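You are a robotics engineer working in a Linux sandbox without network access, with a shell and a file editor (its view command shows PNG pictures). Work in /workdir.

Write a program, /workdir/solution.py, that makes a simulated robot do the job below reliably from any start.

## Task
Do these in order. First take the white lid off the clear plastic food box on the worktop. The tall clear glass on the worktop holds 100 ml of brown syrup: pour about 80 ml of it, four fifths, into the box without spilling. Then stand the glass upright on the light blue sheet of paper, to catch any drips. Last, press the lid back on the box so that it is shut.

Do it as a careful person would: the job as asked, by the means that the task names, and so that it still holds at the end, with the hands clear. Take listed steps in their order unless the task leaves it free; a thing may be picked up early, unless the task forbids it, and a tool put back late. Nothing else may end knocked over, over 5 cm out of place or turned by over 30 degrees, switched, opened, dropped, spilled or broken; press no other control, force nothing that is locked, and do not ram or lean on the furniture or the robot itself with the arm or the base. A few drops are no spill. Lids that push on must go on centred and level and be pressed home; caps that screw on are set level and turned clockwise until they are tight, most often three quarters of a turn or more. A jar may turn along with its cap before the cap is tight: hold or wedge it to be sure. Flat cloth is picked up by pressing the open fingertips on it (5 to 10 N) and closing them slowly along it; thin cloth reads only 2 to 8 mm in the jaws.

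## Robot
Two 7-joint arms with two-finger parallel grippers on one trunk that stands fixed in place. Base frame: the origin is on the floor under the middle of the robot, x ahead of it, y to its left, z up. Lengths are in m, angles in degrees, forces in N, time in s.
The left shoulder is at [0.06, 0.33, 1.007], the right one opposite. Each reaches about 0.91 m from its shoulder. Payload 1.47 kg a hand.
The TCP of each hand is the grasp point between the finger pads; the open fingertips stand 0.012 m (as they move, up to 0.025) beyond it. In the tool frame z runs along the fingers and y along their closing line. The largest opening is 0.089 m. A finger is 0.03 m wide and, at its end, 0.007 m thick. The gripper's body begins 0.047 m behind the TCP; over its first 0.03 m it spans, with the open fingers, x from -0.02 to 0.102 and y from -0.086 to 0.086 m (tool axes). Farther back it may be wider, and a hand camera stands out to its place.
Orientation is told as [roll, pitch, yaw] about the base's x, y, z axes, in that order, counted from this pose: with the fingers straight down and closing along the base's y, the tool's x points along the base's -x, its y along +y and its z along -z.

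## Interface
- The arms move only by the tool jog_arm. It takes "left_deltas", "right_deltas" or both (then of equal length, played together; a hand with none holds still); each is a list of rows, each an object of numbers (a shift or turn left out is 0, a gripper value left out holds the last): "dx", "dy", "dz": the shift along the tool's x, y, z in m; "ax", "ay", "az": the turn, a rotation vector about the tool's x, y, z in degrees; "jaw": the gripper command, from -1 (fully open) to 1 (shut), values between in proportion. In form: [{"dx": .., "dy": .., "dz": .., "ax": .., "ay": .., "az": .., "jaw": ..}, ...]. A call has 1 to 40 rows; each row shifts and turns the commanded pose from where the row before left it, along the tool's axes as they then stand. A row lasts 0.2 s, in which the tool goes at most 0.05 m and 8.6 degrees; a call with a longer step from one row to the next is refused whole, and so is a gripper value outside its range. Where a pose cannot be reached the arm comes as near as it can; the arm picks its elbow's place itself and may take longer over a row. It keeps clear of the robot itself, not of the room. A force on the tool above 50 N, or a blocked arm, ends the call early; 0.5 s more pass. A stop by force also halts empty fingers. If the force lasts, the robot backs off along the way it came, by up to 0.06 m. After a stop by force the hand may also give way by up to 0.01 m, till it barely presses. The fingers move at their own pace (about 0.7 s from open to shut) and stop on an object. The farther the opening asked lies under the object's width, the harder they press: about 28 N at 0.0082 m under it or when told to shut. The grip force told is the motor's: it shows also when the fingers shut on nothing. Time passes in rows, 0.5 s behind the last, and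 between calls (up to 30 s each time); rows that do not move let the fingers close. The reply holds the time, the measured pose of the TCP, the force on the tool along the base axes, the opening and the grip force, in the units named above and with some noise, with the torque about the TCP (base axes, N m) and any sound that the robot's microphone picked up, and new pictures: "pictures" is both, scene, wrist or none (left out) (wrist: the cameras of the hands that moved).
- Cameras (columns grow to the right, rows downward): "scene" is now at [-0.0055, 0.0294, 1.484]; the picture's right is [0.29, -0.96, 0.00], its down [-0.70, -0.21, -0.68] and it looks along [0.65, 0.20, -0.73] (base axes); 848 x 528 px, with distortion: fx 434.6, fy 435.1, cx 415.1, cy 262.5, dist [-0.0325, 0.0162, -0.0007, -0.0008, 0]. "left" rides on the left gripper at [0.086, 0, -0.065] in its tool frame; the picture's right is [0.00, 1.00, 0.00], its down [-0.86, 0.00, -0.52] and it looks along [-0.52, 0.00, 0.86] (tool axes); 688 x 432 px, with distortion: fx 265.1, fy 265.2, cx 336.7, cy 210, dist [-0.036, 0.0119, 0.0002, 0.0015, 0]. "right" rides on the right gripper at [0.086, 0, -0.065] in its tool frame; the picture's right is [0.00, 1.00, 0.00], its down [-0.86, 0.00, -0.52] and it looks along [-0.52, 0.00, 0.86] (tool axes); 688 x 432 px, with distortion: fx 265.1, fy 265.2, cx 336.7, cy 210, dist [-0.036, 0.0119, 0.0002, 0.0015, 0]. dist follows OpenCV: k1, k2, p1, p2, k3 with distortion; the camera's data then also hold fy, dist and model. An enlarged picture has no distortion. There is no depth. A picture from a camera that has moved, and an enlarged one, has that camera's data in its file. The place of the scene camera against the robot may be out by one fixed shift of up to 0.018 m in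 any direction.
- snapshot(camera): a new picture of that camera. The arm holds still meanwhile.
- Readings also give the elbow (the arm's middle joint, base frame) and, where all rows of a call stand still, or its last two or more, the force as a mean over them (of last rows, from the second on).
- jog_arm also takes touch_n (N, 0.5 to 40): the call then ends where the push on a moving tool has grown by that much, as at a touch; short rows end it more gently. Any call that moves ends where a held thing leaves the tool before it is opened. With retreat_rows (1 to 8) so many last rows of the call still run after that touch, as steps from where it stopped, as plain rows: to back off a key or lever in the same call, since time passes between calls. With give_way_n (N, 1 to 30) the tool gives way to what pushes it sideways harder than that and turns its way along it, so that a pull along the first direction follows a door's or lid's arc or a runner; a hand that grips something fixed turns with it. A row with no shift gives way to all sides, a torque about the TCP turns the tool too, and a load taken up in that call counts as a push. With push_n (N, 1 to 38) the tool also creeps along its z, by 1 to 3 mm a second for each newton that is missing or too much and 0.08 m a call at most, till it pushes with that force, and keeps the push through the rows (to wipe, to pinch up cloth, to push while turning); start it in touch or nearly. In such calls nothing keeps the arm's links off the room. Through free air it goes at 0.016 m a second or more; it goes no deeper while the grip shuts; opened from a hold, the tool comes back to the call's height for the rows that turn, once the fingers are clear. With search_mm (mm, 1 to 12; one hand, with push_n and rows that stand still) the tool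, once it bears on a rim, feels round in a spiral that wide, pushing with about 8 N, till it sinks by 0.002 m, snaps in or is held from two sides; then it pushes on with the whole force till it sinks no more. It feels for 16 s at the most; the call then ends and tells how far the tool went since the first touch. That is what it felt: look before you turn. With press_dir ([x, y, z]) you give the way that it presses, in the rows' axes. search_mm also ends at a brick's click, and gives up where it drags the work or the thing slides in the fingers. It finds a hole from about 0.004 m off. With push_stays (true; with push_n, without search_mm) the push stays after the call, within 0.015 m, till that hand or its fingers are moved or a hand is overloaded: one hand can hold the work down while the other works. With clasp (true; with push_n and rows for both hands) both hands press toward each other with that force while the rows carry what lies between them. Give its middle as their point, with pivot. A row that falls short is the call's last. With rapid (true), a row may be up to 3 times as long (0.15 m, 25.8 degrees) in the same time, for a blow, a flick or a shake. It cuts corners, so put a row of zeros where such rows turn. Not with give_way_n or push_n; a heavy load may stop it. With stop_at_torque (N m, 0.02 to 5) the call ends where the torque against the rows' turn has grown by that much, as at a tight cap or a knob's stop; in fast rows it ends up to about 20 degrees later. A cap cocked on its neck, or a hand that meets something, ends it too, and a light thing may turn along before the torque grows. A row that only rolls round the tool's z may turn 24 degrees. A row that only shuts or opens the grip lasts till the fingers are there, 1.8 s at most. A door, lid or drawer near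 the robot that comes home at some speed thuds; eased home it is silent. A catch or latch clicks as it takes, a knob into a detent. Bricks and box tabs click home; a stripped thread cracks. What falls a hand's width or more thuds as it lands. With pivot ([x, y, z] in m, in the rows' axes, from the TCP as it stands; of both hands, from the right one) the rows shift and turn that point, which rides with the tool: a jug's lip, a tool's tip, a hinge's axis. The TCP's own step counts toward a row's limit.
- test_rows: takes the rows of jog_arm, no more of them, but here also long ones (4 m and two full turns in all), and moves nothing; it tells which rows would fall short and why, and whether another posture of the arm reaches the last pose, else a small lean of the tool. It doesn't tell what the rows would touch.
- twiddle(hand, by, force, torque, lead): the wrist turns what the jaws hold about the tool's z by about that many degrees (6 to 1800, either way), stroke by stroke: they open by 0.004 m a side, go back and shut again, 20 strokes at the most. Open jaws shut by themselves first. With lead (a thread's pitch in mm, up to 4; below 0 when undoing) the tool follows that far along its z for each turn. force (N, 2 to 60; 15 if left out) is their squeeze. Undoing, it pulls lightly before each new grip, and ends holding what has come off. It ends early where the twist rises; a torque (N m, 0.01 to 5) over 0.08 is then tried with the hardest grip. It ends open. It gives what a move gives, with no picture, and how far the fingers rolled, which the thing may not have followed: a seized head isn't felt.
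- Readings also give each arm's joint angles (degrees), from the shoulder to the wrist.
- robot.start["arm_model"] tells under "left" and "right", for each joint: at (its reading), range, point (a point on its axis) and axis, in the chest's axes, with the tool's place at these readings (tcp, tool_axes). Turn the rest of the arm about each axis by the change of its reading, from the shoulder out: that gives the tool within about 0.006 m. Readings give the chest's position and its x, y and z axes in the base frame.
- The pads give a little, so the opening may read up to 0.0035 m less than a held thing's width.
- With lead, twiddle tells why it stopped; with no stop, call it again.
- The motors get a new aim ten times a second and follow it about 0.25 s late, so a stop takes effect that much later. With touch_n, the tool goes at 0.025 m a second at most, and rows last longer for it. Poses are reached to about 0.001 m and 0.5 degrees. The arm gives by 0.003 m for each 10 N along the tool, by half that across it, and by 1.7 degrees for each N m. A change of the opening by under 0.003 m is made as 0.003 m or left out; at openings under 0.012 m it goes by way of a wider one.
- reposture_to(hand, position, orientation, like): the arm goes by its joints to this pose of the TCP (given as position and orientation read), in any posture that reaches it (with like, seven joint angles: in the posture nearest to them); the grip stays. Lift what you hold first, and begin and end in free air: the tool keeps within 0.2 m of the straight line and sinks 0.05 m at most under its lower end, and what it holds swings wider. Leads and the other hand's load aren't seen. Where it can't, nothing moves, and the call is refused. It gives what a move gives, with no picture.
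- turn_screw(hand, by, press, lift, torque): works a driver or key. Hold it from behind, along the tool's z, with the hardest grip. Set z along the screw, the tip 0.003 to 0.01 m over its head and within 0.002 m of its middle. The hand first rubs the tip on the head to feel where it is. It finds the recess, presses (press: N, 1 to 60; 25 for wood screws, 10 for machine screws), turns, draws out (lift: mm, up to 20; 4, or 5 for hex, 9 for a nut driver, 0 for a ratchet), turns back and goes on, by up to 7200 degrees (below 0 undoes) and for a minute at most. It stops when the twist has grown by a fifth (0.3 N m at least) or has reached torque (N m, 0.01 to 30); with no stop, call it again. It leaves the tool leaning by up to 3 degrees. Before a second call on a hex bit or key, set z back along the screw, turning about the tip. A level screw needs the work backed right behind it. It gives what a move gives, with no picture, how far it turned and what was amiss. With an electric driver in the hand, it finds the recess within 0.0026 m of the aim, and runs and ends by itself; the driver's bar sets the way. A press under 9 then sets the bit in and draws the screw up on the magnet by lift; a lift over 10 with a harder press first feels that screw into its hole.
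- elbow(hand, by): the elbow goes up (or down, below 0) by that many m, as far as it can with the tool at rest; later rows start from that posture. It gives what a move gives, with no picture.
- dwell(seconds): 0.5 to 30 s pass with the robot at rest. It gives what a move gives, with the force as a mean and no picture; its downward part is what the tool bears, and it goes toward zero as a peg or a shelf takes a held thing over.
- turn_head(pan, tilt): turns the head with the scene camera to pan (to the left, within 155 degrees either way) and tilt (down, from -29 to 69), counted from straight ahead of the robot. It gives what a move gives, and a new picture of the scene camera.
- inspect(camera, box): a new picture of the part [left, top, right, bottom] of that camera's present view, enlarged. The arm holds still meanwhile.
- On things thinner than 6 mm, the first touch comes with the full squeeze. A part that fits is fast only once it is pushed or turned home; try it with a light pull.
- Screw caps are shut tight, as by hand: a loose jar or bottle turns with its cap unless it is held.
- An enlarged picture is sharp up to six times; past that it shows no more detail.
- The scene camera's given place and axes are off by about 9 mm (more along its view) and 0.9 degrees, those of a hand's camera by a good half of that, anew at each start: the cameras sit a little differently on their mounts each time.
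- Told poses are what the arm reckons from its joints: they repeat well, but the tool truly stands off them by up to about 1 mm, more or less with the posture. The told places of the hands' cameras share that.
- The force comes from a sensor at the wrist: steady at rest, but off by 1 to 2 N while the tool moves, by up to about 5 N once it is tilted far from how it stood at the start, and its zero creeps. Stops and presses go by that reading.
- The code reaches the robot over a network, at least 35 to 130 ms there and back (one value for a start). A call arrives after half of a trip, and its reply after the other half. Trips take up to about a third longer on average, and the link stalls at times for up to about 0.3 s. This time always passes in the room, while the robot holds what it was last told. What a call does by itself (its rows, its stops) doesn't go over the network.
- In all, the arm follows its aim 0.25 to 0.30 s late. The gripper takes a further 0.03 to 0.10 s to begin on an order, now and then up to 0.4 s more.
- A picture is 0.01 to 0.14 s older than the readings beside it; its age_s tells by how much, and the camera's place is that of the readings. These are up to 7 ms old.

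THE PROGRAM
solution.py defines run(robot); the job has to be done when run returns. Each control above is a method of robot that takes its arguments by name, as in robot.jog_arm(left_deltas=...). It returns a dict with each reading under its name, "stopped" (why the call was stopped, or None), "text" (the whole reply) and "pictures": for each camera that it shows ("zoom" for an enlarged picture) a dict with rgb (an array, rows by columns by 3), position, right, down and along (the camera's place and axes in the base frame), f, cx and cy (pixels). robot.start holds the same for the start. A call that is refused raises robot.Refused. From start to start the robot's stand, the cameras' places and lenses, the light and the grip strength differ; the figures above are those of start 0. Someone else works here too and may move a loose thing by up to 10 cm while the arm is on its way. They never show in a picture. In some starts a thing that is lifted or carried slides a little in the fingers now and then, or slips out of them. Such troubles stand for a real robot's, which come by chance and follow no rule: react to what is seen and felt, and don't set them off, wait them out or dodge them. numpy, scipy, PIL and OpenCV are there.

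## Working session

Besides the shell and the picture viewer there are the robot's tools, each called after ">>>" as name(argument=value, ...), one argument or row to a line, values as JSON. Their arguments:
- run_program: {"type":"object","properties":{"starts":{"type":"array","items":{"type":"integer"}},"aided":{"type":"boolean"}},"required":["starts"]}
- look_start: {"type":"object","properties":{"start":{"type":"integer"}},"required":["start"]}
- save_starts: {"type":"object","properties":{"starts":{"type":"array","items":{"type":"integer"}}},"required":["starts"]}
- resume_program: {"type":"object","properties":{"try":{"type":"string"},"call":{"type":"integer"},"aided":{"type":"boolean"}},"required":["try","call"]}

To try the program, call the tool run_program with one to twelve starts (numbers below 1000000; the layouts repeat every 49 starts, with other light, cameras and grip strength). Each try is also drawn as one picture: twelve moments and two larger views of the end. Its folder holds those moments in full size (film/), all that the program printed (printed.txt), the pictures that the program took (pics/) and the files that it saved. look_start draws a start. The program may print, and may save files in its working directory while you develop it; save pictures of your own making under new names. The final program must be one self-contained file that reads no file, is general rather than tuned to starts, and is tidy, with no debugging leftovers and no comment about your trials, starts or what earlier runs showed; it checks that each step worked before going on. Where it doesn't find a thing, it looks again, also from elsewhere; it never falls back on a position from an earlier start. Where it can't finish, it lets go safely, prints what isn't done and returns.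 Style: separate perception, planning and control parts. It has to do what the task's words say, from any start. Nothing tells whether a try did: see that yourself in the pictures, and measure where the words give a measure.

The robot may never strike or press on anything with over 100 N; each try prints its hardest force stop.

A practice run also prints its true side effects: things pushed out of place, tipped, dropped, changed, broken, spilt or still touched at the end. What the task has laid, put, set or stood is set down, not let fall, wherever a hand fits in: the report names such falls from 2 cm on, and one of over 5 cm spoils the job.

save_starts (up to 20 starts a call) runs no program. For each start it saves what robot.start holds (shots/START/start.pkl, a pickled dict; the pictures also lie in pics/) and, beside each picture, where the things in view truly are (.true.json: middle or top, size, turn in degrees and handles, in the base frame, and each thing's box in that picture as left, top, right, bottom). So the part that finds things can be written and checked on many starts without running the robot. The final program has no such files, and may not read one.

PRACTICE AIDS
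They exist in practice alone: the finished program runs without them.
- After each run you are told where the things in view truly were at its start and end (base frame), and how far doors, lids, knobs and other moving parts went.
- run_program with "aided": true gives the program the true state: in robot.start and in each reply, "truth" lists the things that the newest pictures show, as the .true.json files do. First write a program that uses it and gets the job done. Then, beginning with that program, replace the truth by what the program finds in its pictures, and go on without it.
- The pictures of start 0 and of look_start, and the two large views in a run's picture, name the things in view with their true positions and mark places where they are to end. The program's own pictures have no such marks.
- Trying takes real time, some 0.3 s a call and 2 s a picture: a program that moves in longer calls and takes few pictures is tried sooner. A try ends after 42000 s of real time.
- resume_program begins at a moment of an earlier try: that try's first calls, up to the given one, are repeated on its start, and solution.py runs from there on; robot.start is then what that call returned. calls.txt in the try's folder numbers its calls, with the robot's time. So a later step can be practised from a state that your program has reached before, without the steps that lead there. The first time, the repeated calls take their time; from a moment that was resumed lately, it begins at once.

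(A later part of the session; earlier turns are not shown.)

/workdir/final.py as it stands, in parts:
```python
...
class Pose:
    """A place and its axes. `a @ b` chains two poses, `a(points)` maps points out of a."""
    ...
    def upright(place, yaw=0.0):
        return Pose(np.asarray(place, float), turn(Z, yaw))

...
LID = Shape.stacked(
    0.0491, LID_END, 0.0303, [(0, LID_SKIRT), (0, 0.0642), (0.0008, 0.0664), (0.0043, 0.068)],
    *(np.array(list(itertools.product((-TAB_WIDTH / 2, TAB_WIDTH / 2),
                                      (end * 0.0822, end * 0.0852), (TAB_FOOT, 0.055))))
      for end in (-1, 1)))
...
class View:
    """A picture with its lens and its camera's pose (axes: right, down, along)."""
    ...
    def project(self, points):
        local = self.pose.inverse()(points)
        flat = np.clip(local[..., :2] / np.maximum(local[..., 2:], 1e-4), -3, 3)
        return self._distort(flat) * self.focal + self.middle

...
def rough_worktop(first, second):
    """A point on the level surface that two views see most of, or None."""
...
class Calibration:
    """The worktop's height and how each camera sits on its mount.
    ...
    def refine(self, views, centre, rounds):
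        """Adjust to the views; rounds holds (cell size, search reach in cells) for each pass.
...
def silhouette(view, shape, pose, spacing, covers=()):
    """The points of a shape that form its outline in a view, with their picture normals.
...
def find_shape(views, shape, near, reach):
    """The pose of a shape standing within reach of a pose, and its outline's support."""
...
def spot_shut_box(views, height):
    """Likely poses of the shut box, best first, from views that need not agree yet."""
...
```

>>> run_program(
  starts=[1106,2207,3308,4409,5510,6611,7712,8813,9914,11015,12116,13217],
)

```text
start 1106: the program ran to its end; ended at 147 s after 123 calls; force stops 0; side effects: none; picture: runs/036_start1106/film.png
truly, at the start (base frame, m): food box middle [0.465, 0.1, 0.944], turned -90.0 degrees; tall glass middle [0.62, -0.12, 0.989], turned -90.0 degrees; craft paper middle [0.785, -0.12, 0.914], its own corners [[0.713, -0.058, 0.914], [0.705, -0.172, 0.916], [0.857, -0.182, 0.914], [0.864, -0.069, 0.914]], 100% lying open; lid middle [0.465, 0.1, 0.973], turned -90.0 degrees
truly, at the end (base frame, m): food box middle [0.473, 0.094, 0.944], turned -90.0 degrees; tall glass middle [0.783, -0.122, 0.989], turned -100.0 degrees; craft paper middle [0.784, -0.12, 0.914], its own corners [[0.712, -0.058, 0.914], [0.705, -0.172, 0.916], [0.857, -0.183, 0.914], [0.864, -0.069, 0.914]], 100% lying open; lid middle [0.473, 0.094, 0.973], turned -90.0 degrees; crayon middle [0.692, -0.26, 0.918], turned -78.0 degrees; crayon middle [0.75, -0.255, 0.918], turned -69.0 degrees; crayon middle [0.718, -0.345, 0.918], turned -106.0 degrees; middle cupboard drawer middle [0.693, 0.0, 0.79], slid to 0.0 (shut 0.0, open 0.575);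 note paper middle [0.785, 0.05, 0.914], its own corners [[0.711, 0.094, 0.914], [0.72, -0.006, 0.916], [0.859, 0.006, 0.914], [0.85, 0.106, 0.914]], 100% lying open; glue middle [0.855, 0.347, 0.984], slid to 0.008 (shut 0.0, open 0.02); top left drawer unit drawer middle [0.693, 0.5, 0.789], slid to 0.0 (shut 0.0, open 0.575); glue stick middle [0.855, 0.347, 0.957], turned -142.0 degrees; crayon middle [0.808, -0.25, 0.918], turned -104.0 degrees; glue stick knob middle [0.854, 0.347, 0.92], turned to 720.0 degrees (shut 0.0, open 1800.0); crayon middle [0.788, -0.36, 0.918], turned -96.0 degrees; folded rocket slip middle [0.864, 0.493, 0.923], its own corners [[0.803, 0.492, 0.95], [0.799, 0.474, 0.916], [0.92, 0.457, 0.916], [0.923, 0.475, 0.95]], 58% lying open
truly, parts that move: middle cupboard drawer slides from 0 (shut) to 575 (open) mm: 0 at the start, 0 to 0 on the way, 0 at the end; glue slides from 0 (shut) to 20 (open) mm: 8 at the start, 8 to 8 on the way, 8 at the end; top left drawer unit drawer slides from 0 (shut) to 575 (open) mm: 0 at the start, 0 to 0 on the way, 0 at the end; glue stick knob turns from 0 (shut) to 1800 (open) degrees: 720 at the start, -0 to 720 on the way, 720 at the end; second left drawer unit drawer slides from 0 (shut) to 575 (open) mm: 0 at the start, 0 to 0 on the way, 0 at the end
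79% of the syrup is poured.
All steps are done.

start 2207: the program ran to its end; ended at 192 s after 168 calls; force stops 0; side effects: none; picture: runs/036_start2207/film.png
truly, at the start (base frame, m): food box middle [0.465, 0.15, 0.944], turned -90.0 degrees; tall glass middle [0.62, -0.07, 0.989], turned -90.0 degrees; craft paper middle [0.785, -0.07, 0.914], its own corners [[0.713, -0.008, 0.914], [0.705, -0.122, 0.916], [0.857, -0.132, 0.914], [0.864, -0.019, 0.914]], 100% lying open; lid middle [0.465, 0.15, 0.973], turned -90.0 degrees
truly, at the end (base frame, m): food box middle [0.472, 0.145, 0.944], turned -90.0 degrees; tall glass middle [0.783, -0.073, 0.989], turned -104.0 degrees; craft paper middle [0.785, -0.07, 0.914], its own corners [[0.713, -0.008, 0.914], [0.705, -0.122, 0.916], [0.857, -0.132, 0.914], [0.865, -0.019, 0.914]], 100% lying open; lid middle [0.472, 0.145, 0.973], turned -90.0 degrees; crayon middle [0.692, -0.21, 0.918], turned -78.0 degrees; crayon middle [0.75, -0.205, 0.918], turned -69.0 degrees; crayon middle [0.718, -0.295, 0.918], turned -106.0 degrees; middle cupboard drawer middle [0.693, 0.05, 0.79], slid to 0.0 (shut 0.0, open 0.575); note paper middle [0.785, 0.1, 0.914], its own corners [[0.711, 0.144, 0.914], [0.72, 0.044, 0.916], [0.859, 0.056, 0.914], [0.85, 0.156, 0.914]], 100% lying open; glue middle [0.855, 0.397, 0.984], slid to 0.008 (shut 0.0, open 0.02); top left drawer unit drawer middle [0.693, 0.55, 0.789], slid to 0.0 (shut 0.0, open 0.575); glue stick middle [0.855, 0.397, 0.957], turned -142.0 degrees; crayon middle [0.808, -0.2, 0.918], turned -104.0 degrees; crayon middle [0.788, -0.31, 0.918], turned -96.0 degrees; folded rocket slip middle [0.864, 0.543, 0.923], its own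 corners [[0.803, 0.542, 0.95], [0.799, 0.524, 0.916], [0.92, 0.507, 0.916], [0.923, 0.525, 0.95]], 58% lying open
truly, parts that move: middle cupboard drawer slides from 0 (shut) to 575 (open) mm: 0 at the start, 0 to 0 on the way, 0 at the end; glue slides from 0 (shut) to 20 (open) mm: 8 at the start, 8 to 8 on the way, 8 at the end; top left drawer unit drawer slides from 0 (shut) to 575 (open) mm: 0 at the start, 0 to 0 on the way, 0 at the end; glue stick knob turns from 0 (shut) to 1800 (open) degrees: 720 at the start, -0 to 720 on the way, 720 at the end; second left drawer unit drawer slides from 0 (shut) to 575 (open) mm: 0 at the start, 0 to 0 on the way, 0 at the end
78% of the syrup is poured.
Trying again: the glass has slid in the fingers.
All steps are done.

start 3308: the program ran to its end; ended at 140 s after 122 calls; force stops 0; side effects: none; picture: runs/036_start3308/film.png
truly, at the start (base frame, m): food box middle [0.465, 0.05, 0.944], turned -90.0 degrees; tall glass middle [0.62, -0.17, 0.989], turned -90.0 degrees; craft paper middle [0.785, -0.17, 0.914], its own corners [[0.713, -0.108, 0.914], [0.705, -0.222, 0.916], [0.857, -0.232, 0.914], [0.864, -0.119, 0.914]], 100% lying open; lid middle [0.465, 0.05, 0.973], turned -90.0 degrees
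truly, at the end (base frame, m): food box middle [0.473, 0.043, 0.944], turned -90.0 degrees; tall glass middle [0.784, -0.172, 0.989], turned -104.0 degrees; craft paper middle [0.785, -0.17, 0.914], its own corners [[0.713, -0.108, 0.914], [0.705, -0.222, 0.916], [0.857, -0.233, 0.914], [0.865, -0.119, 0.914]], 100% lying open; lid middle [0.473, 0.043, 0.973], turned -90.0 degrees; crayon middle [0.692, -0.31, 0.918], turned -78.0 degrees; crayon middle [0.75, -0.305, 0.918], turned -69.0 degrees; crayon middle [0.718, -0.395, 0.918], turned -106.0 degrees; glue middle [0.855, 0.297, 0.984], slid to 0.008 (shut 0.0, open 0.02); note paper middle [0.785, 0.0, 0.914], its own corners [[0.711, 0.044, 0.914], [0.72, -0.056, 0.916], [0.859, -0.044, 0.914], [0.85, 0.056, 0.914]], 100% lying open; top left drawer unit drawer middle [0.693, 0.45, 0.789], slid to 0.0 (shut 0.0, open 0.575); middle cupboard drawer middle [0.693, -0.05, 0.79], slid to 0.0 (shut 0.0, open 0.575); glue stick middle [0.855, 0.297, 0.957], turned -142.0 degrees; crayon middle [0.808, -0.3, 0.918], turned -104.0 degrees; glue stick knob middle [0.854, 0.297, 0.92], turned to 720.0 degrees (shut 0.0, open 1800.0); crayon middle [0.788, -0.41, 0.918], turned -96.0 degrees; folded rocket slip middle [0.864, 0.443, 0.923], its own corners [[0.803, 0.442, 0.95], [0.799, 0.424, 0.916], [0.92, 0.407, 0.916], [0.923, 0.425, 0.95]], 58% lying open
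truly, parts that move: middle cupboard drawer slides from 0 (shut) to 575 (open) mm: 0 at the start, 0 to 0 on the way, 0 at the end; glue slides from 0 (shut) to 20 (open) mm: 8 at the start, 8 to 8 on the way, 8 at the end; top left drawer unit drawer slides from 0 (shut) to 575 (open) mm: 0 at the start, 0 to 0 on the way, 0 at the end; glue stick knob turns from 0 (shut) to 1800 (open) degrees: 720 at the start, -0 to 720 on the way, 720 at the end; second left drawer unit drawer slides from 0 (shut) to 575 (open) mm: 0 at the start, 0 to 0 on the way, 0 at the end
78% of the syrup is poured.
All steps are done.

start 4409: the program ran to its end; ended at 208 s after 183 calls; force stops 0; side effects: none; picture: runs/036_start4409/film.png
truly, at the start (base frame, m): food box middle [0.465, 0.1, 0.944], turned -90.0 degrees; tall glass middle [0.62, -0.12, 0.989], turned -90.0 degrees; craft paper middle [0.785, -0.12, 0.914], its own corners [[0.713, -0.058, 0.914], [0.705, -0.172, 0.916], [0.857, -0.182, 0.914], [0.864, -0.069, 0.914]], 100% lying open; lid middle [0.465, 0.1, 0.973], turned -90.0 degrees
truly, at the end (base frame, m): food box middle [0.473, 0.095, 0.944], turned -91.0 degrees; tall glass middle [0.793, -0.101, 0.989], turned -100.0 degrees; craft paper middle [0.785, -0.12, 0.914], its own corners [[0.713, -0.058, 0.914], [0.705, -0.172, 0.916], [0.857, -0.183, 0.914], [0.864, -0.069, 0.914]], 100% lying open; lid middle [0.473, 0.095, 0.973], turned -91.0 degrees; crayon middle [0.692, -0.26, 0.918], turned -78.0 degrees; crayon middle [0.75, -0.255, 0.918], turned -69.0 degrees; crayon middle [0.718, -0.345, 0.918], turned -106.0 degrees; glue middle [0.855, 0.347, 0.984], slid to 0.008 (shut 0.0, open 0.02); middle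 cupboard drawer middle [0.693, 0.0, 0.79], slid to 0.0 (shut 0.0, open 0.575); note paper middle [0.785, 0.05, 0.914], its own corners [[0.711, 0.094, 0.914], [0.72, -0.006, 0.916], [0.859, 0.006, 0.914], [0.85, 0.106, 0.914]], 100% lying open; top left drawer unit drawer middle [0.693, 0.5, 0.789], slid to 0.0 (shut 0.0, open 0.575); glue stick middle [0.855, 0.347, 0.957], turned -142.0 degrees; crayon middle [0.808, -0.25, 0.918], turned -104.0 degrees; glue stick knob middle [0.854, 0.347, 0.92], turned to 720.0 degrees (shut 0.0, open 1800.0); crayon middle [0.788, -0.36, 0.918], turned -96.0 degrees; folded rocket slip middle [0.864, 0.493, 0.923], its own corners [[0.803, 0.492, 0.95], [0.799, 0.474, 0.916], [0.92, 0.457, 0.916], [0.923, 0.475, 0.95]], 58% lying open
truly, parts that move: glue slides from 0 (shut) to 20 (open) mm: 8 at the start, 8 to 8 on the way, 8 at the end; middle cupboard drawer slides from 0 (shut) to 575 (open) mm: 0 at the start, 0 to 0 on the way, 0 at the end; top left drawer unit drawer slides from 0 (shut) to 575 (open) mm: 0 at the start, 0 to 0 on the way, 0 at the end; glue stick knob turns from 0 (shut) to 1800 (open) degrees: 720 at the start, -0 to 720 on the way, 720 at the end; second left drawer unit drawer slides from 0 (shut) to 575 (open) mm: 0 at the start, 0 to 0 on the way, 0 at the end
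78% of the syrup is poured.
Trying again: the glass has slid in the fingers.
Trying again: the glass has slid in the fingers.
All steps are done.

start 5510: the program ran to its end; ended at 56 s after 39 calls; force stops 0; side effects: none; picture: runs/036_start5510/film.png
truly, at the start (base frame, m): food box middle [0.465, 0.15, 0.944], turned -90.0 degrees; tall glass middle [0.62, -0.07, 0.989], turned -90.0 degrees; craft paper middle [0.785, -0.07, 0.914], its own corners [[0.713, -0.008, 0.914], [0.705, -0.122, 0.916], [0.857, -0.132, 0.914], [0.864, -0.018, 0.914]], 100% lying open; lid middle [0.465, 0.15, 0.973], turned -90.0 degrees
truly, at the end (base frame, m): food box middle [0.465, 0.15, 0.944], turned -90.0 degrees; tall glass middle [0.62, -0.07, 0.989], turned -90.0 degrees; craft paper middle [0.785, -0.07, 0.914], its own corners [[0.713, -0.008, 0.914], [0.705, -0.122, 0.916], [0.857, -0.132, 0.914], [0.864, -0.018, 0.914]], 100% lying open; lid middle [0.465, 0.15, 0.973], turned -90.0 degrees; crayon middle [0.692, -0.21, 0.918], turned -78.0 degrees
truly, parts that move: glue slides from 0 (shut) to 20 (open) mm: 8 at the start, 8 to 8 on the way, 8 at the end
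Stopped: the food box was not found.
Not done: take the lid off the box; pour the syrup into the box; stand the glass on the paper; press the lid back on.

start 6611: the program ran to its end; ended at 143 s after 122 calls; force stops 0; side effects: none; picture: runs/036_start6611/film.png
truly, at the start (base frame, m): food box middle [0.465, 0.1, 0.944], turned -90.0 degrees; tall glass middle [0.62, -0.12, 0.989], turned -90.0 degrees; craft paper middle [0.785, -0.12, 0.914], its own corners [[0.713, -0.058, 0.914], [0.705, -0.172, 0.916], [0.857, -0.182, 0.914], [0.864, -0.069, 0.914]], 100% lying open; lid middle [0.465, 0.1, 0.973], turned -90.0 degrees
truly, at the end (base frame, m): food box middle [0.473, 0.094, 0.944], turned -90.0 degrees; tall glass middle [0.783, -0.12, 0.989], turned -103.0 degrees; craft paper middle [0.785, -0.12, 0.914], its own corners [[0.713, -0.058, 0.914], [0.705, -0.172, 0.916], [0.857, -0.182, 0.914], [0.864, -0.069, 0.914]], 100% lying open; lid middle [0.473, 0.094, 0.973], turned -90.0 degrees; crayon middle [0.692, -0.26, 0.918], turned -78.0 degrees; crayon middle [0.75, -0.255, 0.918], turned -69.0 degrees; crayon middle [0.718, -0.345, 0.918], turned -106.0 degrees; glue middle [0.855, 0.347, 0.984], slid to 0.008 (shut 0.0, open 0.02); note paper middle [0.785, 0.05, 0.914], its own corners [[0.711, 0.094, 0.914], [0.72, -0.006, 0.916], [0.859, 0.006, 0.914], [0.85, 0.106, 0.914]], 100% lying open; middle cupboard drawer middle [0.693, 0.0, 0.79], slid to 0.0 (shut 0.0, open 0.575); top left drawer unit drawer middle [0.693, 0.5, 0.789], slid to 0.0 (shut 0.0, open 0.575); glue stick middle [0.855, 0.347, 0.957], turned -142.0 degrees; crayon middle [0.808, -0.25, 0.918], turned -104.0 degrees; glue stick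 knob middle [0.854, 0.347, 0.92], turned to 720.0 degrees (shut 0.0, open 1800.0); crayon middle [0.788, -0.36, 0.918], turned -96.0 degrees; folded rocket slip middle [0.864, 0.493, 0.923], its own corners [[0.803, 0.492, 0.95], [0.799, 0.474, 0.916], [0.92, 0.457, 0.916], [0.923, 0.475, 0.95]], 58% lying open
truly, parts that move: middle cupboard drawer slides from 0 (shut) to 575 (open) mm: 0 at the start, 0 to 0 on the way, 0 at the end; glue slides from 0 (shut) to 20 (open) mm: 8 at the start, 8 to 8 on the way, 8 at the end; top left drawer unit drawer slides from 0 (shut) to 575 (open) mm: 0 at the start, 0 to 0 on the way, 0 at the end; glue stick knob turns from 0 (shut) to 1800 (open) degrees: 720 at the start, -0 to 720 on the way, 720 at the end; second left drawer unit drawer slides from 0 (shut) to 575 (open) mm: 0 at the start, 0 to 0 on the way, 0 at the end
78% of the syrup is poured.
All steps are done.

start 7712: the program ran to its end; ended at 147 s after 123 calls; force stops 0; side effects: none; picture: runs/036_start7712/film.png
truly, at the start (base frame, m): food box middle [0.465, 0.1, 0.944], turned -90.0 degrees; tall glass middle [0.62, -0.12, 0.989], turned -90.0 degrees; craft paper middle [0.785, -0.12, 0.914], its own corners [[0.713, -0.058, 0.914], [0.705, -0.172, 0.916], [0.857, -0.182, 0.914], [0.864, -0.068, 0.914]], 100% lying open; lid middle [0.465, 0.1, 0.973], turned -90.0 degrees
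truly, at the end (base frame, m): food box middle [0.473, 0.094, 0.944], turned -90.0 degrees; tall glass middle [0.786, -0.12, 0.989], turned -105.0 degrees; craft paper middle [0.785, -0.12, 0.914], its own corners [[0.713, -0.058, 0.914], [0.705, -0.172, 0.916], [0.856, -0.183, 0.914], [0.864, -0.069, 0.914]], 100% lying open; lid middle [0.473, 0.094, 0.973], turned -90.0 degrees; crayon middle [0.692, -0.26, 0.918], turned -78.0 degrees; crayon middle [0.75, -0.255, 0.918], turned -69.0 degrees; crayon middle [0.718, -0.345, 0.918], turned -106.0 degrees; glue middle [0.855, 0.347, 0.984], slid to 0.008 (shut 0.0, open 0.02); top left drawer unit drawer middle [0.693, 0.5, 0.789], slid to 0.0 (shut 0.0, open 0.575); note paper middle [0.785, 0.05, 0.914], its own corners [[0.711, 0.094, 0.914], [0.72, -0.006, 0.916], [0.859, 0.006, 0.914], [0.85, 0.106, 0.914]], 100% lying open; middle cupboard drawer middle [0.693, 0.0, 0.79], slid to 0.0 (shut 0.0, open 0.575); glue stick middle [0.855, 0.347, 0.957], turned -142.0 degrees; crayon middle [0.808, -0.25, 0.918], turned -104.0 degrees; crayon middle [0.788, -0.36, 0.918], turned -96.0 degrees; folded rocket slip middle [0.864, 0.493, 0.923], its own corners [[0.802, 0.492, 0.95], [0.799, 0.474, 0.916], [0.92, 0.457, 0.916], [0.923, 0.475, 0.95]], 58% lying open
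truly, parts that move: glue slides from 0 (shut) to 20 (open) mm: 8 at the start, 8 to 8 on the way, 8 at the end; middle cupboard drawer slides from 0 (shut) to 575 (open) mm: 0 at the start, 0 to 0 on the way, 0 at the end; top left drawer unit drawer slides from 0 (shut) to 575 (open) mm: 0 at the start, 0 to 0 on the way, 0 at the end; glue stick knob turns from 0 (shut) to 1800 (open) degrees: 720 at the start, -0 to 720 on the way, 720 at the end; second left drawer unit drawer slides from 0 (shut) to 575 (open) mm: 0 at the start, 0 to 0 on the way, 0 at the end
78% of the syrup is poured.
All steps are done.

start 8813: the program ran to its end; ended at 141 s after 124 calls; force stops 0; side effects: none; picture: runs/036_start8813/film.png
truly, at the start (base frame, m): food box middle [0.415, 0.1, 0.944], turned -90.0 degrees; tall glass middle [0.57, -0.12, 0.989], turned -90.0 degrees; craft paper middle [0.735, -0.12, 0.914], its own corners [[0.663, -0.058, 0.914], [0.655, -0.172, 0.916], [0.807, -0.182, 0.914], [0.814, -0.069, 0.914]], 100% lying open; lid middle [0.415, 0.1, 0.973], turned -90.0 degrees; crayon middle [0.642, -0.26, 0.918], turned -78.0 degrees
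truly, at the end (base frame, m): food box middle [0.423, 0.094, 0.944], turned -90.0 degrees; tall glass middle [0.734, -0.122, 0.989], turned -99.0 degrees; craft paper middle [0.735, -0.12, 0.914], its own corners [[0.662, -0.059, 0.914], [0.656, -0.173, 0.916], [0.807, -0.182, 0.914], [0.814, -0.068, 0.914]], 100% lying open; lid middle [0.423, 0.094, 0.973], turned -90.0 degrees; crayon middle [0.642, -0.26, 0.918], turned -78.0 degrees; crayon middle [0.7, -0.255, 0.918], turned -69.0 degrees; crayon middle [0.668, -0.345, 0.918], turned -106.0 degrees; glue middle [0.805, 0.347, 0.984], slid to 0.008 (shut 0.0, open 0.02); note paper middle [0.735, 0.05, 0.914], its own corners [[0.661, 0.094, 0.914], [0.67, -0.006, 0.916], [0.809, 0.006, 0.914], [0.8, 0.106, 0.914]], 100% lying open; middle cupboard drawer middle [0.643, 0.0, 0.79], slid to 0.0 (shut 0.0, open 0.575); top left drawer unit drawer middle [0.643, 0.5, 0.789], slid to 0.0 (shut 0.0, open 0.575); glue stick middle [0.805, 0.347, 0.957], turned -142.0 degrees; crayon middle [0.758, -0.25, 0.918], turned -104.0 degrees; glue stick knob middle [0.804, 0.347, 0.92], turned to 720.0 degrees (shut 0.0, open 1800.0); crayon middle [0.738, -0.36, 0.918], turned -96.0 degrees; folded rocket slip middle [0.814, 0.493, 0.923], its own corners [[0.753, 0.492, 0.95], [0.749, 0.474, 0.916], [0.87, 0.457, 0.916], [0.873, 0.475, 0.95]], 58% lying open
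truly, parts that move: glue slides from 0 (shut) to 20 (open) mm: 8 at the start, 8 to 8 on the way, 8 at the end; middle cupboard drawer slides from 0 (shut) to 575 (open) mm: 0 at the start, 0 to 0 on the way, 0 at the end; top left drawer unit drawer slides from 0 (shut) to 575 (open) mm: 0 at the start, 0 to 0 on the way, 0 at the end; glue stick knob turns from 0 (shut) to 1800 (open) degrees: 720 at the start, -0 to 720 on the way, 720 at the end; second left drawer unit drawer slides from 0 (shut) to 575 (open) mm: 0 at the start, 0 to 0 on the way, 0 at the end
79% of the syrup is poured.
All steps are done.

start 9914: the program ran to its end; ended at 138 s after 122 calls; force stops 0; side effects: none; picture: runs/036_start9914/film.png
truly, at the start (base frame, m): food box middle [0.465, 0.05, 0.944], turned -90.0 degrees; tall glass middle [0.62, -0.17, 0.989], turned -90.0 degrees; craft paper middle [0.785, -0.17, 0.914], its own corners [[0.713, -0.108, 0.914], [0.705, -0.222, 0.916], [0.857, -0.232, 0.914], [0.864, -0.119, 0.914]], 100% lying open; lid middle [0.465, 0.05, 0.973], turned -90.0 degrees
truly, at the end (base frame, m): food box middle [0.473, 0.044, 0.944], turned -90.0 degrees; tall glass middle [0.783, -0.171, 0.989], turned -100.0 degrees; craft paper middle [0.784, -0.17, 0.914], its own corners [[0.713, -0.108, 0.914], [0.705, -0.222, 0.916], [0.856, -0.233, 0.914], [0.864, -0.119, 0.914]], 100% lying open; lid middle [0.473, 0.044, 0.973], turned -90.0 degrees; crayon middle [0.692, -0.31, 0.918], turned -78.0 degrees; crayon middle [0.75, -0.305, 0.918], turned -69.0 degrees; crayon middle [0.718, -0.395, 0.918], turned -106.0 degrees; glue middle [0.855, 0.297, 0.984], slid to 0.008 (shut 0.0, open 0.02); top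 left drawer unit drawer middle [0.693, 0.45, 0.789], slid to 0.0 (shut 0.0, open 0.575); note paper middle [0.785, 0.0, 0.914], its own corners [[0.711, 0.044, 0.914], [0.72, -0.056, 0.916], [0.859, -0.044, 0.914], [0.85, 0.056, 0.914]], 100% lying open; middle cupboard drawer middle [0.693, -0.05, 0.79], slid to 0.0 (shut 0.0, open 0.575); glue stick middle [0.855, 0.297, 0.957], turned -142.0 degrees; crayon middle [0.808, -0.3, 0.918], turned -104.0 degrees; glue stick knob middle [0.854, 0.297, 0.92], turned to 720.0 degrees (shut 0.0, open 1800.0); crayon middle [0.788, -0.41, 0.918], turned -96.0 degrees; folded rocket slip middle [0.864, 0.443, 0.923], its own corners [[0.803, 0.442, 0.95], [0.799, 0.424, 0.916], [0.92, 0.407, 0.916], [0.923, 0.425, 0.95]], 58% lying open
truly, parts that move: middle cupboard drawer slides from 0 (shut) to 575 (open) mm: 0 at the start, 0 to 0 on the way, 0 at the end; glue slides from 0 (shut) to 20 (open) mm: 8 at the start, 8 to 8 on the way, 8 at the end; glue stick knob turns from 0 (shut) to 1800 (open) degrees: 720 at the start, -0 to 720 on the way, 720 at the end; top left drawer unit drawer slides from 0 (shut) to 575 (open) mm: 0 at the start, 0 to 0 on the way, 0 at the end; second left drawer unit drawer slides from 0 (shut) to 575 (open) mm: 0 at the start, 0 to 0 on the way, 0 at the end
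78% of the syrup is poured.
All steps are done.

start 11015: the program ran to its end; ended at 139 s after 123 calls; force stops 0; side effects: none; picture: runs/036_start11015/film.png
truly, at the start (base frame, m): food box middle [0.465, 0.1, 0.944], turned -90.0 degrees; tall glass middle [0.62, -0.12, 0.989], turned -90.0 degrees; craft paper middle [0.785, -0.12, 0.914], its own corners [[0.713, -0.058, 0.914], [0.705, -0.172, 0.916], [0.857, -0.182, 0.914], [0.864, -0.069, 0.914]], 100% lying open; lid middle [0.465, 0.1, 0.973], turned -90.0 degrees
truly, at the end (base frame, m): food box middle [0.472, 0.094, 0.944], turned -90.0 degrees; tall glass middle [0.784, -0.122, 0.989], turned -100.0 degrees; craft paper middle [0.785, -0.12, 0.914], its own corners [[0.713, -0.058, 0.914], [0.705, -0.172, 0.916], [0.857, -0.183, 0.914], [0.864, -0.069, 0.914]], 100% lying open; lid middle [0.472, 0.094, 0.973], turned -90.0 degrees; crayon middle [0.692, -0.26, 0.918], turned -78.0 degrees; crayon middle [0.75, -0.255, 0.918], turned -69.0 degrees; crayon middle [0.718, -0.345, 0.918], turned -106.0 degrees; glue middle [0.855, 0.347, 0.984], slid to 0.008 (shut 0.0, open 0.02); note paper middle [0.785, 0.05, 0.914], its own corners [[0.711, 0.094, 0.914], [0.72, -0.006, 0.916], [0.859, 0.006, 0.914], [0.85, 0.106, 0.914]], 100% lying open; top left drawer unit drawer middle [0.693, 0.5, 0.789], slid to 0.0 (shut 0.0, open 0.575); middle cupboard drawer middle [0.693, 0.0, 0.79], slid to 0.0 (shut 0.0, open 0.575); glue stick middle [0.855, 0.347, 0.957], turned -142.0 degrees; crayon middle [0.808, -0.25, 0.918], turned -104.0 degrees; glue stick knob middle [0.854, 0.347, 0.92], turned to 720.0 degrees (shut 0.0, open 1800.0); crayon middle [0.788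, -0.36, 0.918], turned -96.0 degrees; folded rocket slip middle [0.864, 0.493, 0.923], its own corners [[0.803, 0.492, 0.95], [0.799, 0.474, 0.916], [0.92, 0.457, 0.916], [0.923, 0.475, 0.95]], 58% lying open
truly, parts that move: middle cupboard drawer slides from 0 (shut) to 575 (open) mm: 0 at the start, 0 to 0 on the way, 0 at the end; glue slides from 0 (shut) to 20 (open) mm: 8 at the start, 8 to 8 on the way, 8 at the end; top left drawer unit drawer slides from 0 (shut) to 575 (open) mm: 0 at the start, 0 to 0 on the way, 0 at the end; glue stick knob turns from 0 (shut) to 1800 (open) degrees: 720 at the start, -0 to 720 on the way, 720 at the end; second left drawer unit drawer slides from 0 (shut) to 575 (open) mm: 0 at the start, 0 to 0 on the way, 0 at the end
79% of the syrup is poured.
All steps are done.

start 12116: the program ran to its end; ended at 139 s after 123 calls; force stops 0; side effects: none; picture: runs/036_start12116/film.png
truly, at the start (base frame, m): food box middle [0.415, 0.1, 0.944], turned -90.0 degrees; tall glass middle [0.57, -0.12, 0.989], turned -90.0 degrees; craft paper middle [0.735, -0.12, 0.914], its own corners [[0.663, -0.058, 0.914], [0.655, -0.172, 0.916], [0.807, -0.182, 0.914], [0.814, -0.068, 0.914]], 100% lying open; lid middle [0.415, 0.1, 0.973], turned -90.0 degrees
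truly, at the end (base frame, m): food box middle [0.422, 0.095, 0.944], turned -90.0 degrees; tall glass middle [0.735, -0.122, 0.989], turned -100.0 degrees; craft paper middle [0.735, -0.12, 0.914], its own corners [[0.663, -0.058, 0.914], [0.655, -0.172, 0.916], [0.807, -0.182, 0.914], [0.815, -0.068, 0.914]], 100% lying open; lid middle [0.422, 0.095, 0.973], turned -90.0 degrees; crayon middle [0.642, -0.26, 0.918], turned -78.0 degrees; crayon middle [0.7, -0.255, 0.918], turned -69.0 degrees; crayon middle [0.668, -0.345, 0.918], turned -106.0 degrees; glue middle [0.805, 0.347, 0.984], slid to 0.008 (shut 0.0, open 0.02); top left drawer unit drawer middle [0.643, 0.5, 0.789], slid to 0.0 (shut 0.0, open 0.575); note paper middle [0.735, 0.05, 0.914], its own corners [[0.661, 0.094, 0.914], [0.67, -0.006, 0.916], [0.809, 0.006, 0.914], [0.8, 0.106, 0.914]], 100% lying open; middle cupboard drawer middle [0.643, 0.0, 0.79], slid to 0.0 (shut 0.0, open 0.575); glue stick middle [0.805, 0.347, 0.957], turned -142.0 degrees; crayon middle [0.758, -0.25, 0.918], turned -104.0 degrees; crayon middle [0.738, -0.36, 0.918], turned -96.0 degrees; folded rocket slip middle [0.814, 0.493, 0.923], its own corners [[0.752, 0.492, 0.95], [0.749, 0.474, 0.916], [0.87, 0.457, 0.916], [0.873, 0.475, 0.95]], 58% lying open
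truly, parts that move: middle cupboard drawer slides from 0 (shut) to 575 (open) mm: 0 at the start, 0 to 0 on the way, 0 at the end; glue slides from 0 (shut) to 20 (open) mm: 8 at the start, 8 to 8 on the way, 8 at the end; top left drawer unit drawer slides from 0 (shut) to 575 (open) mm: 0 at the start, 0 to 0 on the way, 0 at the end; glue stick knob turns from 0 (shut) to 1800 (open) degrees: 720 at the start, -0 to 720 on the way, 720 at the end; second left drawer unit drawer slides from 0 (shut) to 575 (open) mm: 0 at the start, 0 to 0 on the way, 0 at the end
80% of the syrup is poured.
All steps are done.

start 13217: the program ran to its end; ended at 141 s after 124 calls; force stops 0; side effects: none; picture: runs/036_start13217/film.png
truly, at the start (base frame, m): food box middle [0.415, 0.1, 0.944], turned -90.0 degrees; tall glass middle [0.57, -0.12, 0.989], turned -90.0 degrees; craft paper middle [0.735, -0.12, 0.914], its own corners [[0.663, -0.058, 0.914], [0.655, -0.172, 0.916], [0.807, -0.182, 0.914], [0.814, -0.069, 0.914]], 100% lying open; lid middle [0.415, 0.1, 0.973], turned -90.0 degrees; crayon middle [0.642, -0.26, 0.918], turned -78.0 degrees; crayon middle [0.7, -0.255, 0.918], turned -69.0 degrees
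truly, at the end (base frame, m): food box middle [0.422, 0.095, 0.944], turned -90.0 degrees; tall glass middle [0.742, -0.103, 0.989], turned -100.0 degrees; craft paper middle [0.735, -0.12, 0.914], its own corners [[0.663, -0.058, 0.914], [0.655, -0.172, 0.916], [0.807, -0.182, 0.914], [0.815, -0.069, 0.914]], 100% lying open; lid middle [0.422, 0.095, 0.973], turned -90.0 degrees; crayon middle [0.642, -0.26, 0.918], turned -78.0 degrees; crayon middle [0.7, -0.255, 0.918], turned -69.0 degrees; crayon middle [0.668, -0.345, 0.918], turned -106.0 degrees; glue middle [0.805, 0.347, 0.984], slid to 0.008 (shut 0.0, open 0.02); top left drawer unit drawer middle [0.643, 0.5, 0.789], slid to 0.0 (shut 0.0, open 0.575); note paper middle [0.735, 0.05, 0.914], its own corners [[0.661, 0.094, 0.914], [0.67, -0.006, 0.916], [0.809, 0.006, 0.914], [0.8, 0.106, 0.914]], 100% lying open; middle cupboard drawer middle [0.643, 0.0, 0.79], slid to 0.0 (shut 0.0, open 0.575); glue stick middle [0.805, 0.347, 0.957], turned -142.0 degrees; crayon middle [0.758, -0.25, 0.918], turned -104.0 degrees; crayon middle [0.738, -0.36, 0.918], turned -96.0 degrees; folded rocket slip middle [0.814, 0.493, 0.923], its own corners [[0.753, 0.492, 0.95], [0.749, 0.474, 0.916], [0.87, 0.457, 0.916], [0.873, 0.475, 0.95]], 58% lying open
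truly, parts that move: middle cupboard drawer slides from 0 (shut) to 575 (open) mm: 0 at the start, 0 to 0 on the way, 0 at the end; glue slides from 0 (shut) to 20 (open) mm: 8 at the start, 8 to 8 on the way, 8 at the end; top left drawer unit drawer slides from 0 (shut) to 575 (open) mm: 0 at the start, 0 to 0 on the way, 0 at the end; glue stick knob turns from 0 (shut) to 1800 (open) degrees: 720 at the start, -0 to 720 on the way, 720 at the end; second left drawer unit drawer slides from 0 (shut) to 575 (open) mm: 0 at the start, 0 to 0 on the way, 0 at the end
78% of the syrup is poured.
All steps are done.
```

```bash
cd /workdir && cat runs/036_start5510/calls.txt | tr '\n' ';'; ls runs/036_start5510/pics/*.png | xargs -n1 basename | tr '\n' ' '; cat > mont.py <<'EOF'
import sys,cv2,numpy as np,glob
cols,W,d=int(sys.argv[1]),int(sys.argv[2]),sys.argv[3]
ims=[]
for n in sys.argv[4:]:
    for p in sorted(glob.glob(f'{d}/pics/{int(n):03d}_*.png')):
        im=cv2.resize(cv2.imread(p),(W,W*5//8),interpolation=cv2.INTER_AREA); cv2.putText(im,p.split('/')[-1][:-4],(4,16),0,.5,(0,255,255),1); ims.append(im)
while len(ims)%cols: ims.append(ims[0]*0)
cv2.imwrite('/tmp/m.png',np.vstack([np.hstack(ims[i:i+cols]) for i in range(0,len(ims),cols)]))
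EOF
python mont.py 4 400 runs/036_start5510 1 2 3 4 5 6 7 8 9 10 11 12 13 14 15 16 17 18 19 20
```

```text
1 0.1 s snapshot;2 0.2 s snapshot;3 1.7 s turn_head;4 6.4 s reposture_to;5 9.7 s reposture_to;6 9.8 s snapshot;7 9.9 s snapshot;8 10.0 s snapshot;9 10.2 s inspect;10 13.4 s turn_head;11 16.1 s reposture_to;12 17.1 s reposture_to;13 17.2 s snapshot;14 17.3 s snapshot;15 17.5 s snapshot;16 17.6 s inspect;17 22.6 s turn_head;18 25.3 s reposture_to;19 26.2 s reposture_to;20 26.4 s snapshot;21 26.5 s snapshot;22 26.6 s snapshot;23 26.7 s inspect;24 33.4 s turn_head;25 36.1 s reposture_to;26 37.0 s reposture_to;27 37.1 s snapshot;28 37.2 s snapshot;29 37.4 s snapshot;30 37.5 s inspect;31 44.0 s turn_head;32 46.6 s reposture_to;33 47.6 s reposture_to;34 47.7 s snapshot;35 47.8 s snapshot;36 48.0 s snapshot;37 48.1 s inspect;38 54.7 s jog_arm;39 56.4 s jog_arm;000_left.png 000_right.png 000_scene.png 001_left.png 002_right.png 003_scene.png 007_left.png 008_right.png 009_scene.png 010_zoom.png 011_scene.png 014_left.png 015_right.png 016_scene.png 017_zoom.png 018_scene.png 021_left.png 022_right.png 023_scene.png 024_zoom.png 025_scene.png 028_left.png 029_right.png 030_scene.png 031_zoom.png 032_scene.png 035_left.png 036_right.png 037_scene.png 038_zoom.png 
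```

View /tmp/m.png

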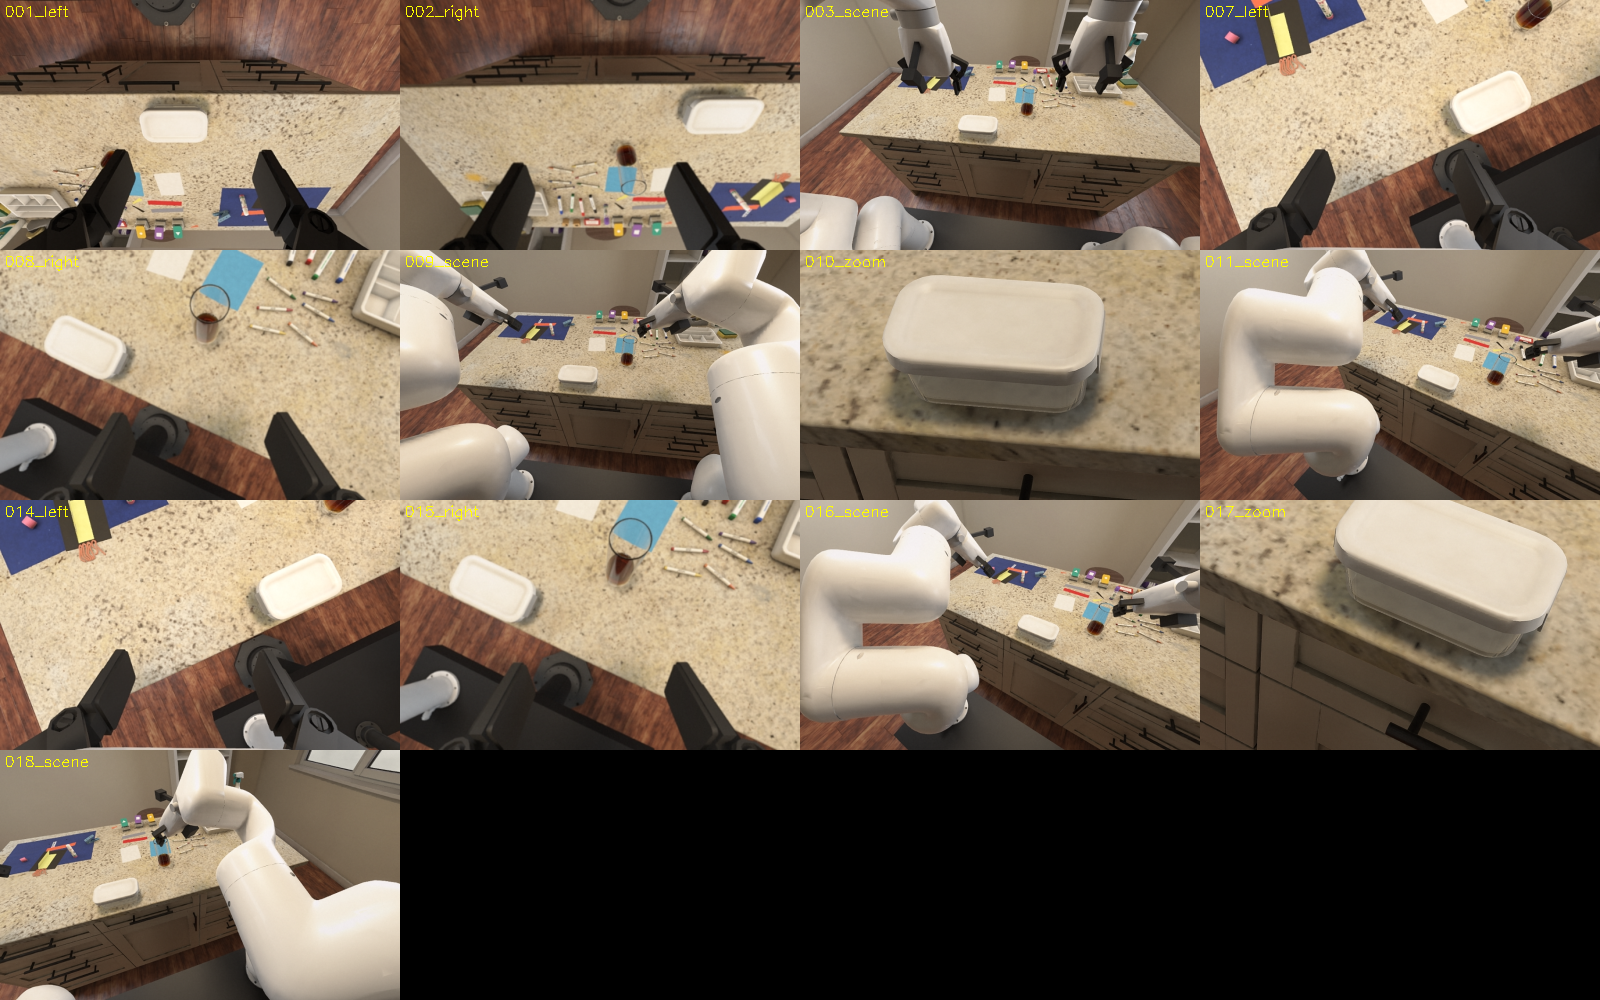

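```bash
cd /workdir && cat runs/036_start5510/pics/007_left.json | head -c 900; echo; cat runs/036_start5510/pics/010_zoom.json | head -c 700; echo; ls *.py | tr '\n' ' '
```

```text
{"position": [0.4987, 0.3654, 1.3058], "right": [-0.4222, -0.9065, 0.0043], "down": [-0.9048, 0.421, -0.0643], "along": [0.0565, -0.031, -0.998], "f": 265.1, "cx": 336.7, "cy": 210.0, "fy": 265.2, "dist": [-0.036, 0.0119, 0.0002, 0.0015, 0], "model": "radial", "age_s": 0.022}
{"position": [0.0007, 0.0089, 1.4873], "right": [0.0862, -0.9963, 0.0], "down": [-0.7042, -0.0609, -0.7074], "along": [0.7047, 0.061, -0.7068], "f": 1859.1, "cx": 621.4, "cy": 163.5, "age_s": 0.057}
L.py check.py dev.py e1.py e10.py e11.py e12.py e13.py e14.py e15.py e16.py e17.py e2.py e3.py e4.py e5.py e6.py e7.py e8.py e9.py faults.py final.py geo.py inhand.py kin.py late1.py late2.py lib.py lm.py mkfault.py mont.py slips.py solution.py t1.py t2.py t3.py t3b.py t4.py t5.py t6.py t7.py t8.py t9.py tab.py tg.py tl.py ts.py ts2.py tv.py 
```

```bash
cd /workdir && cat > rp.py <<'EOF'
import json,glob,cv2,numpy as np,sys
import final as F
from final import *
def load(d,n):
    p=glob.glob(f'{d}/pics/{n:03d}_*.png')[0]; cam=p.split('_')[-1][:-4]
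    j=json.load(open(p[:-4]+'.json')); j['rgb']=cv2.imread(p)[...,::-1].copy()
    return View('scene' if cam=='zoom' else cam,j)
def P(p): return f'{np.round(p.place*1000,1).tolist()} y{p.yaw:.1f}'
if __name__=='__main__':
    d=sys.argv[1]
    hv=[load(d,1),load(d,2)]
    spot=rough_worktop(*hv); print('rough',spot)
    cal=Calibration(spot[2])
    g=spot_shut_box(hv+[load(d,3)],cal.height); print([P(x) for x in g])
    guess=g[0]
    hv+=[load(d,7),load(d,8)]; sc,z=load(d,9),load(d,10)
    for r in [(0.002,16),(0.002,8),(0.0015,5)]:
        ties=cal.refine(hv+[sc,z],guess.place+0.14*X,[r]); print(r,ties,cal.height,{k:np.round(v*1000,1).tolist() for k,v in cal.mounts.items()})
    b,s=find_shape([z],LID,Pose.upright([*guess.place[:2],cal.height],guess.yaw),0.08); print(P(b),s)
    im=z.rgb[...,::-1].copy()
    pts,_=silhouette(z,LID,b,6)
    for q in z.project(b(pts)): cv2.circle(im,tuple(np.int32(q)),1,(0,0,255),-1)
    cv2.imwrite('/tmp/m.png',im)
EOF
python rp.py runs/036_start5510
```

```text
rough [ 0.54735199 -0.13174745  0.91588297]
['[488.1, 129.7, 935.0] y-0.8', '[461.7, 150.0, 909.9] y0.2', '[463.9, 167.0, 914.6] y2.5', '[789.1, 68.3, 905.2] y-88.2', '[754.4, 67.2, 898.0] y-86.2']
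(0.002, 16) {'left': 280, 'right': 280, 'scene': 0} 0.9164566894481824 {'left': [2.1, 3.7, -4.7, -3.9, -5.0, -0.4], 'right': [-0.4, -3.4, 8.0, -8.0, -10.7, 6.0], 'scene': [0.0, 1.0, 1.0, -1.1, 0.1, -0.1]}
(0.002, 8) {'left': 280, 'right': 280, 'scene': 0} 0.9165048983400672 {'left': [2.1, 3.8, -4.8, -3.8, -5.1, -0.2], 'right': [-0.4, -3.2, 8.0, -7.6, -10.7, 6.1], 'scene': [0.0, 1.0, 1.0, -1.1, 0.2, -0.2]}
(0.0015, 5) {'left': 280, 'right': 280, 'scene': 0} 0.9164358287198244 {'left': [2.1, 3.8, -4.7, -3.8, -5.1, -0.3], 'right': [-0.4, -3.2, 8.0, -7.6, -10.7, 6.0], 'scene': [0.0, 1.4, 1.4, -1.4, 0.2, -0.2]}
[484.1, 94.9, 916.4] y-89.5 0.5517241379310345
```

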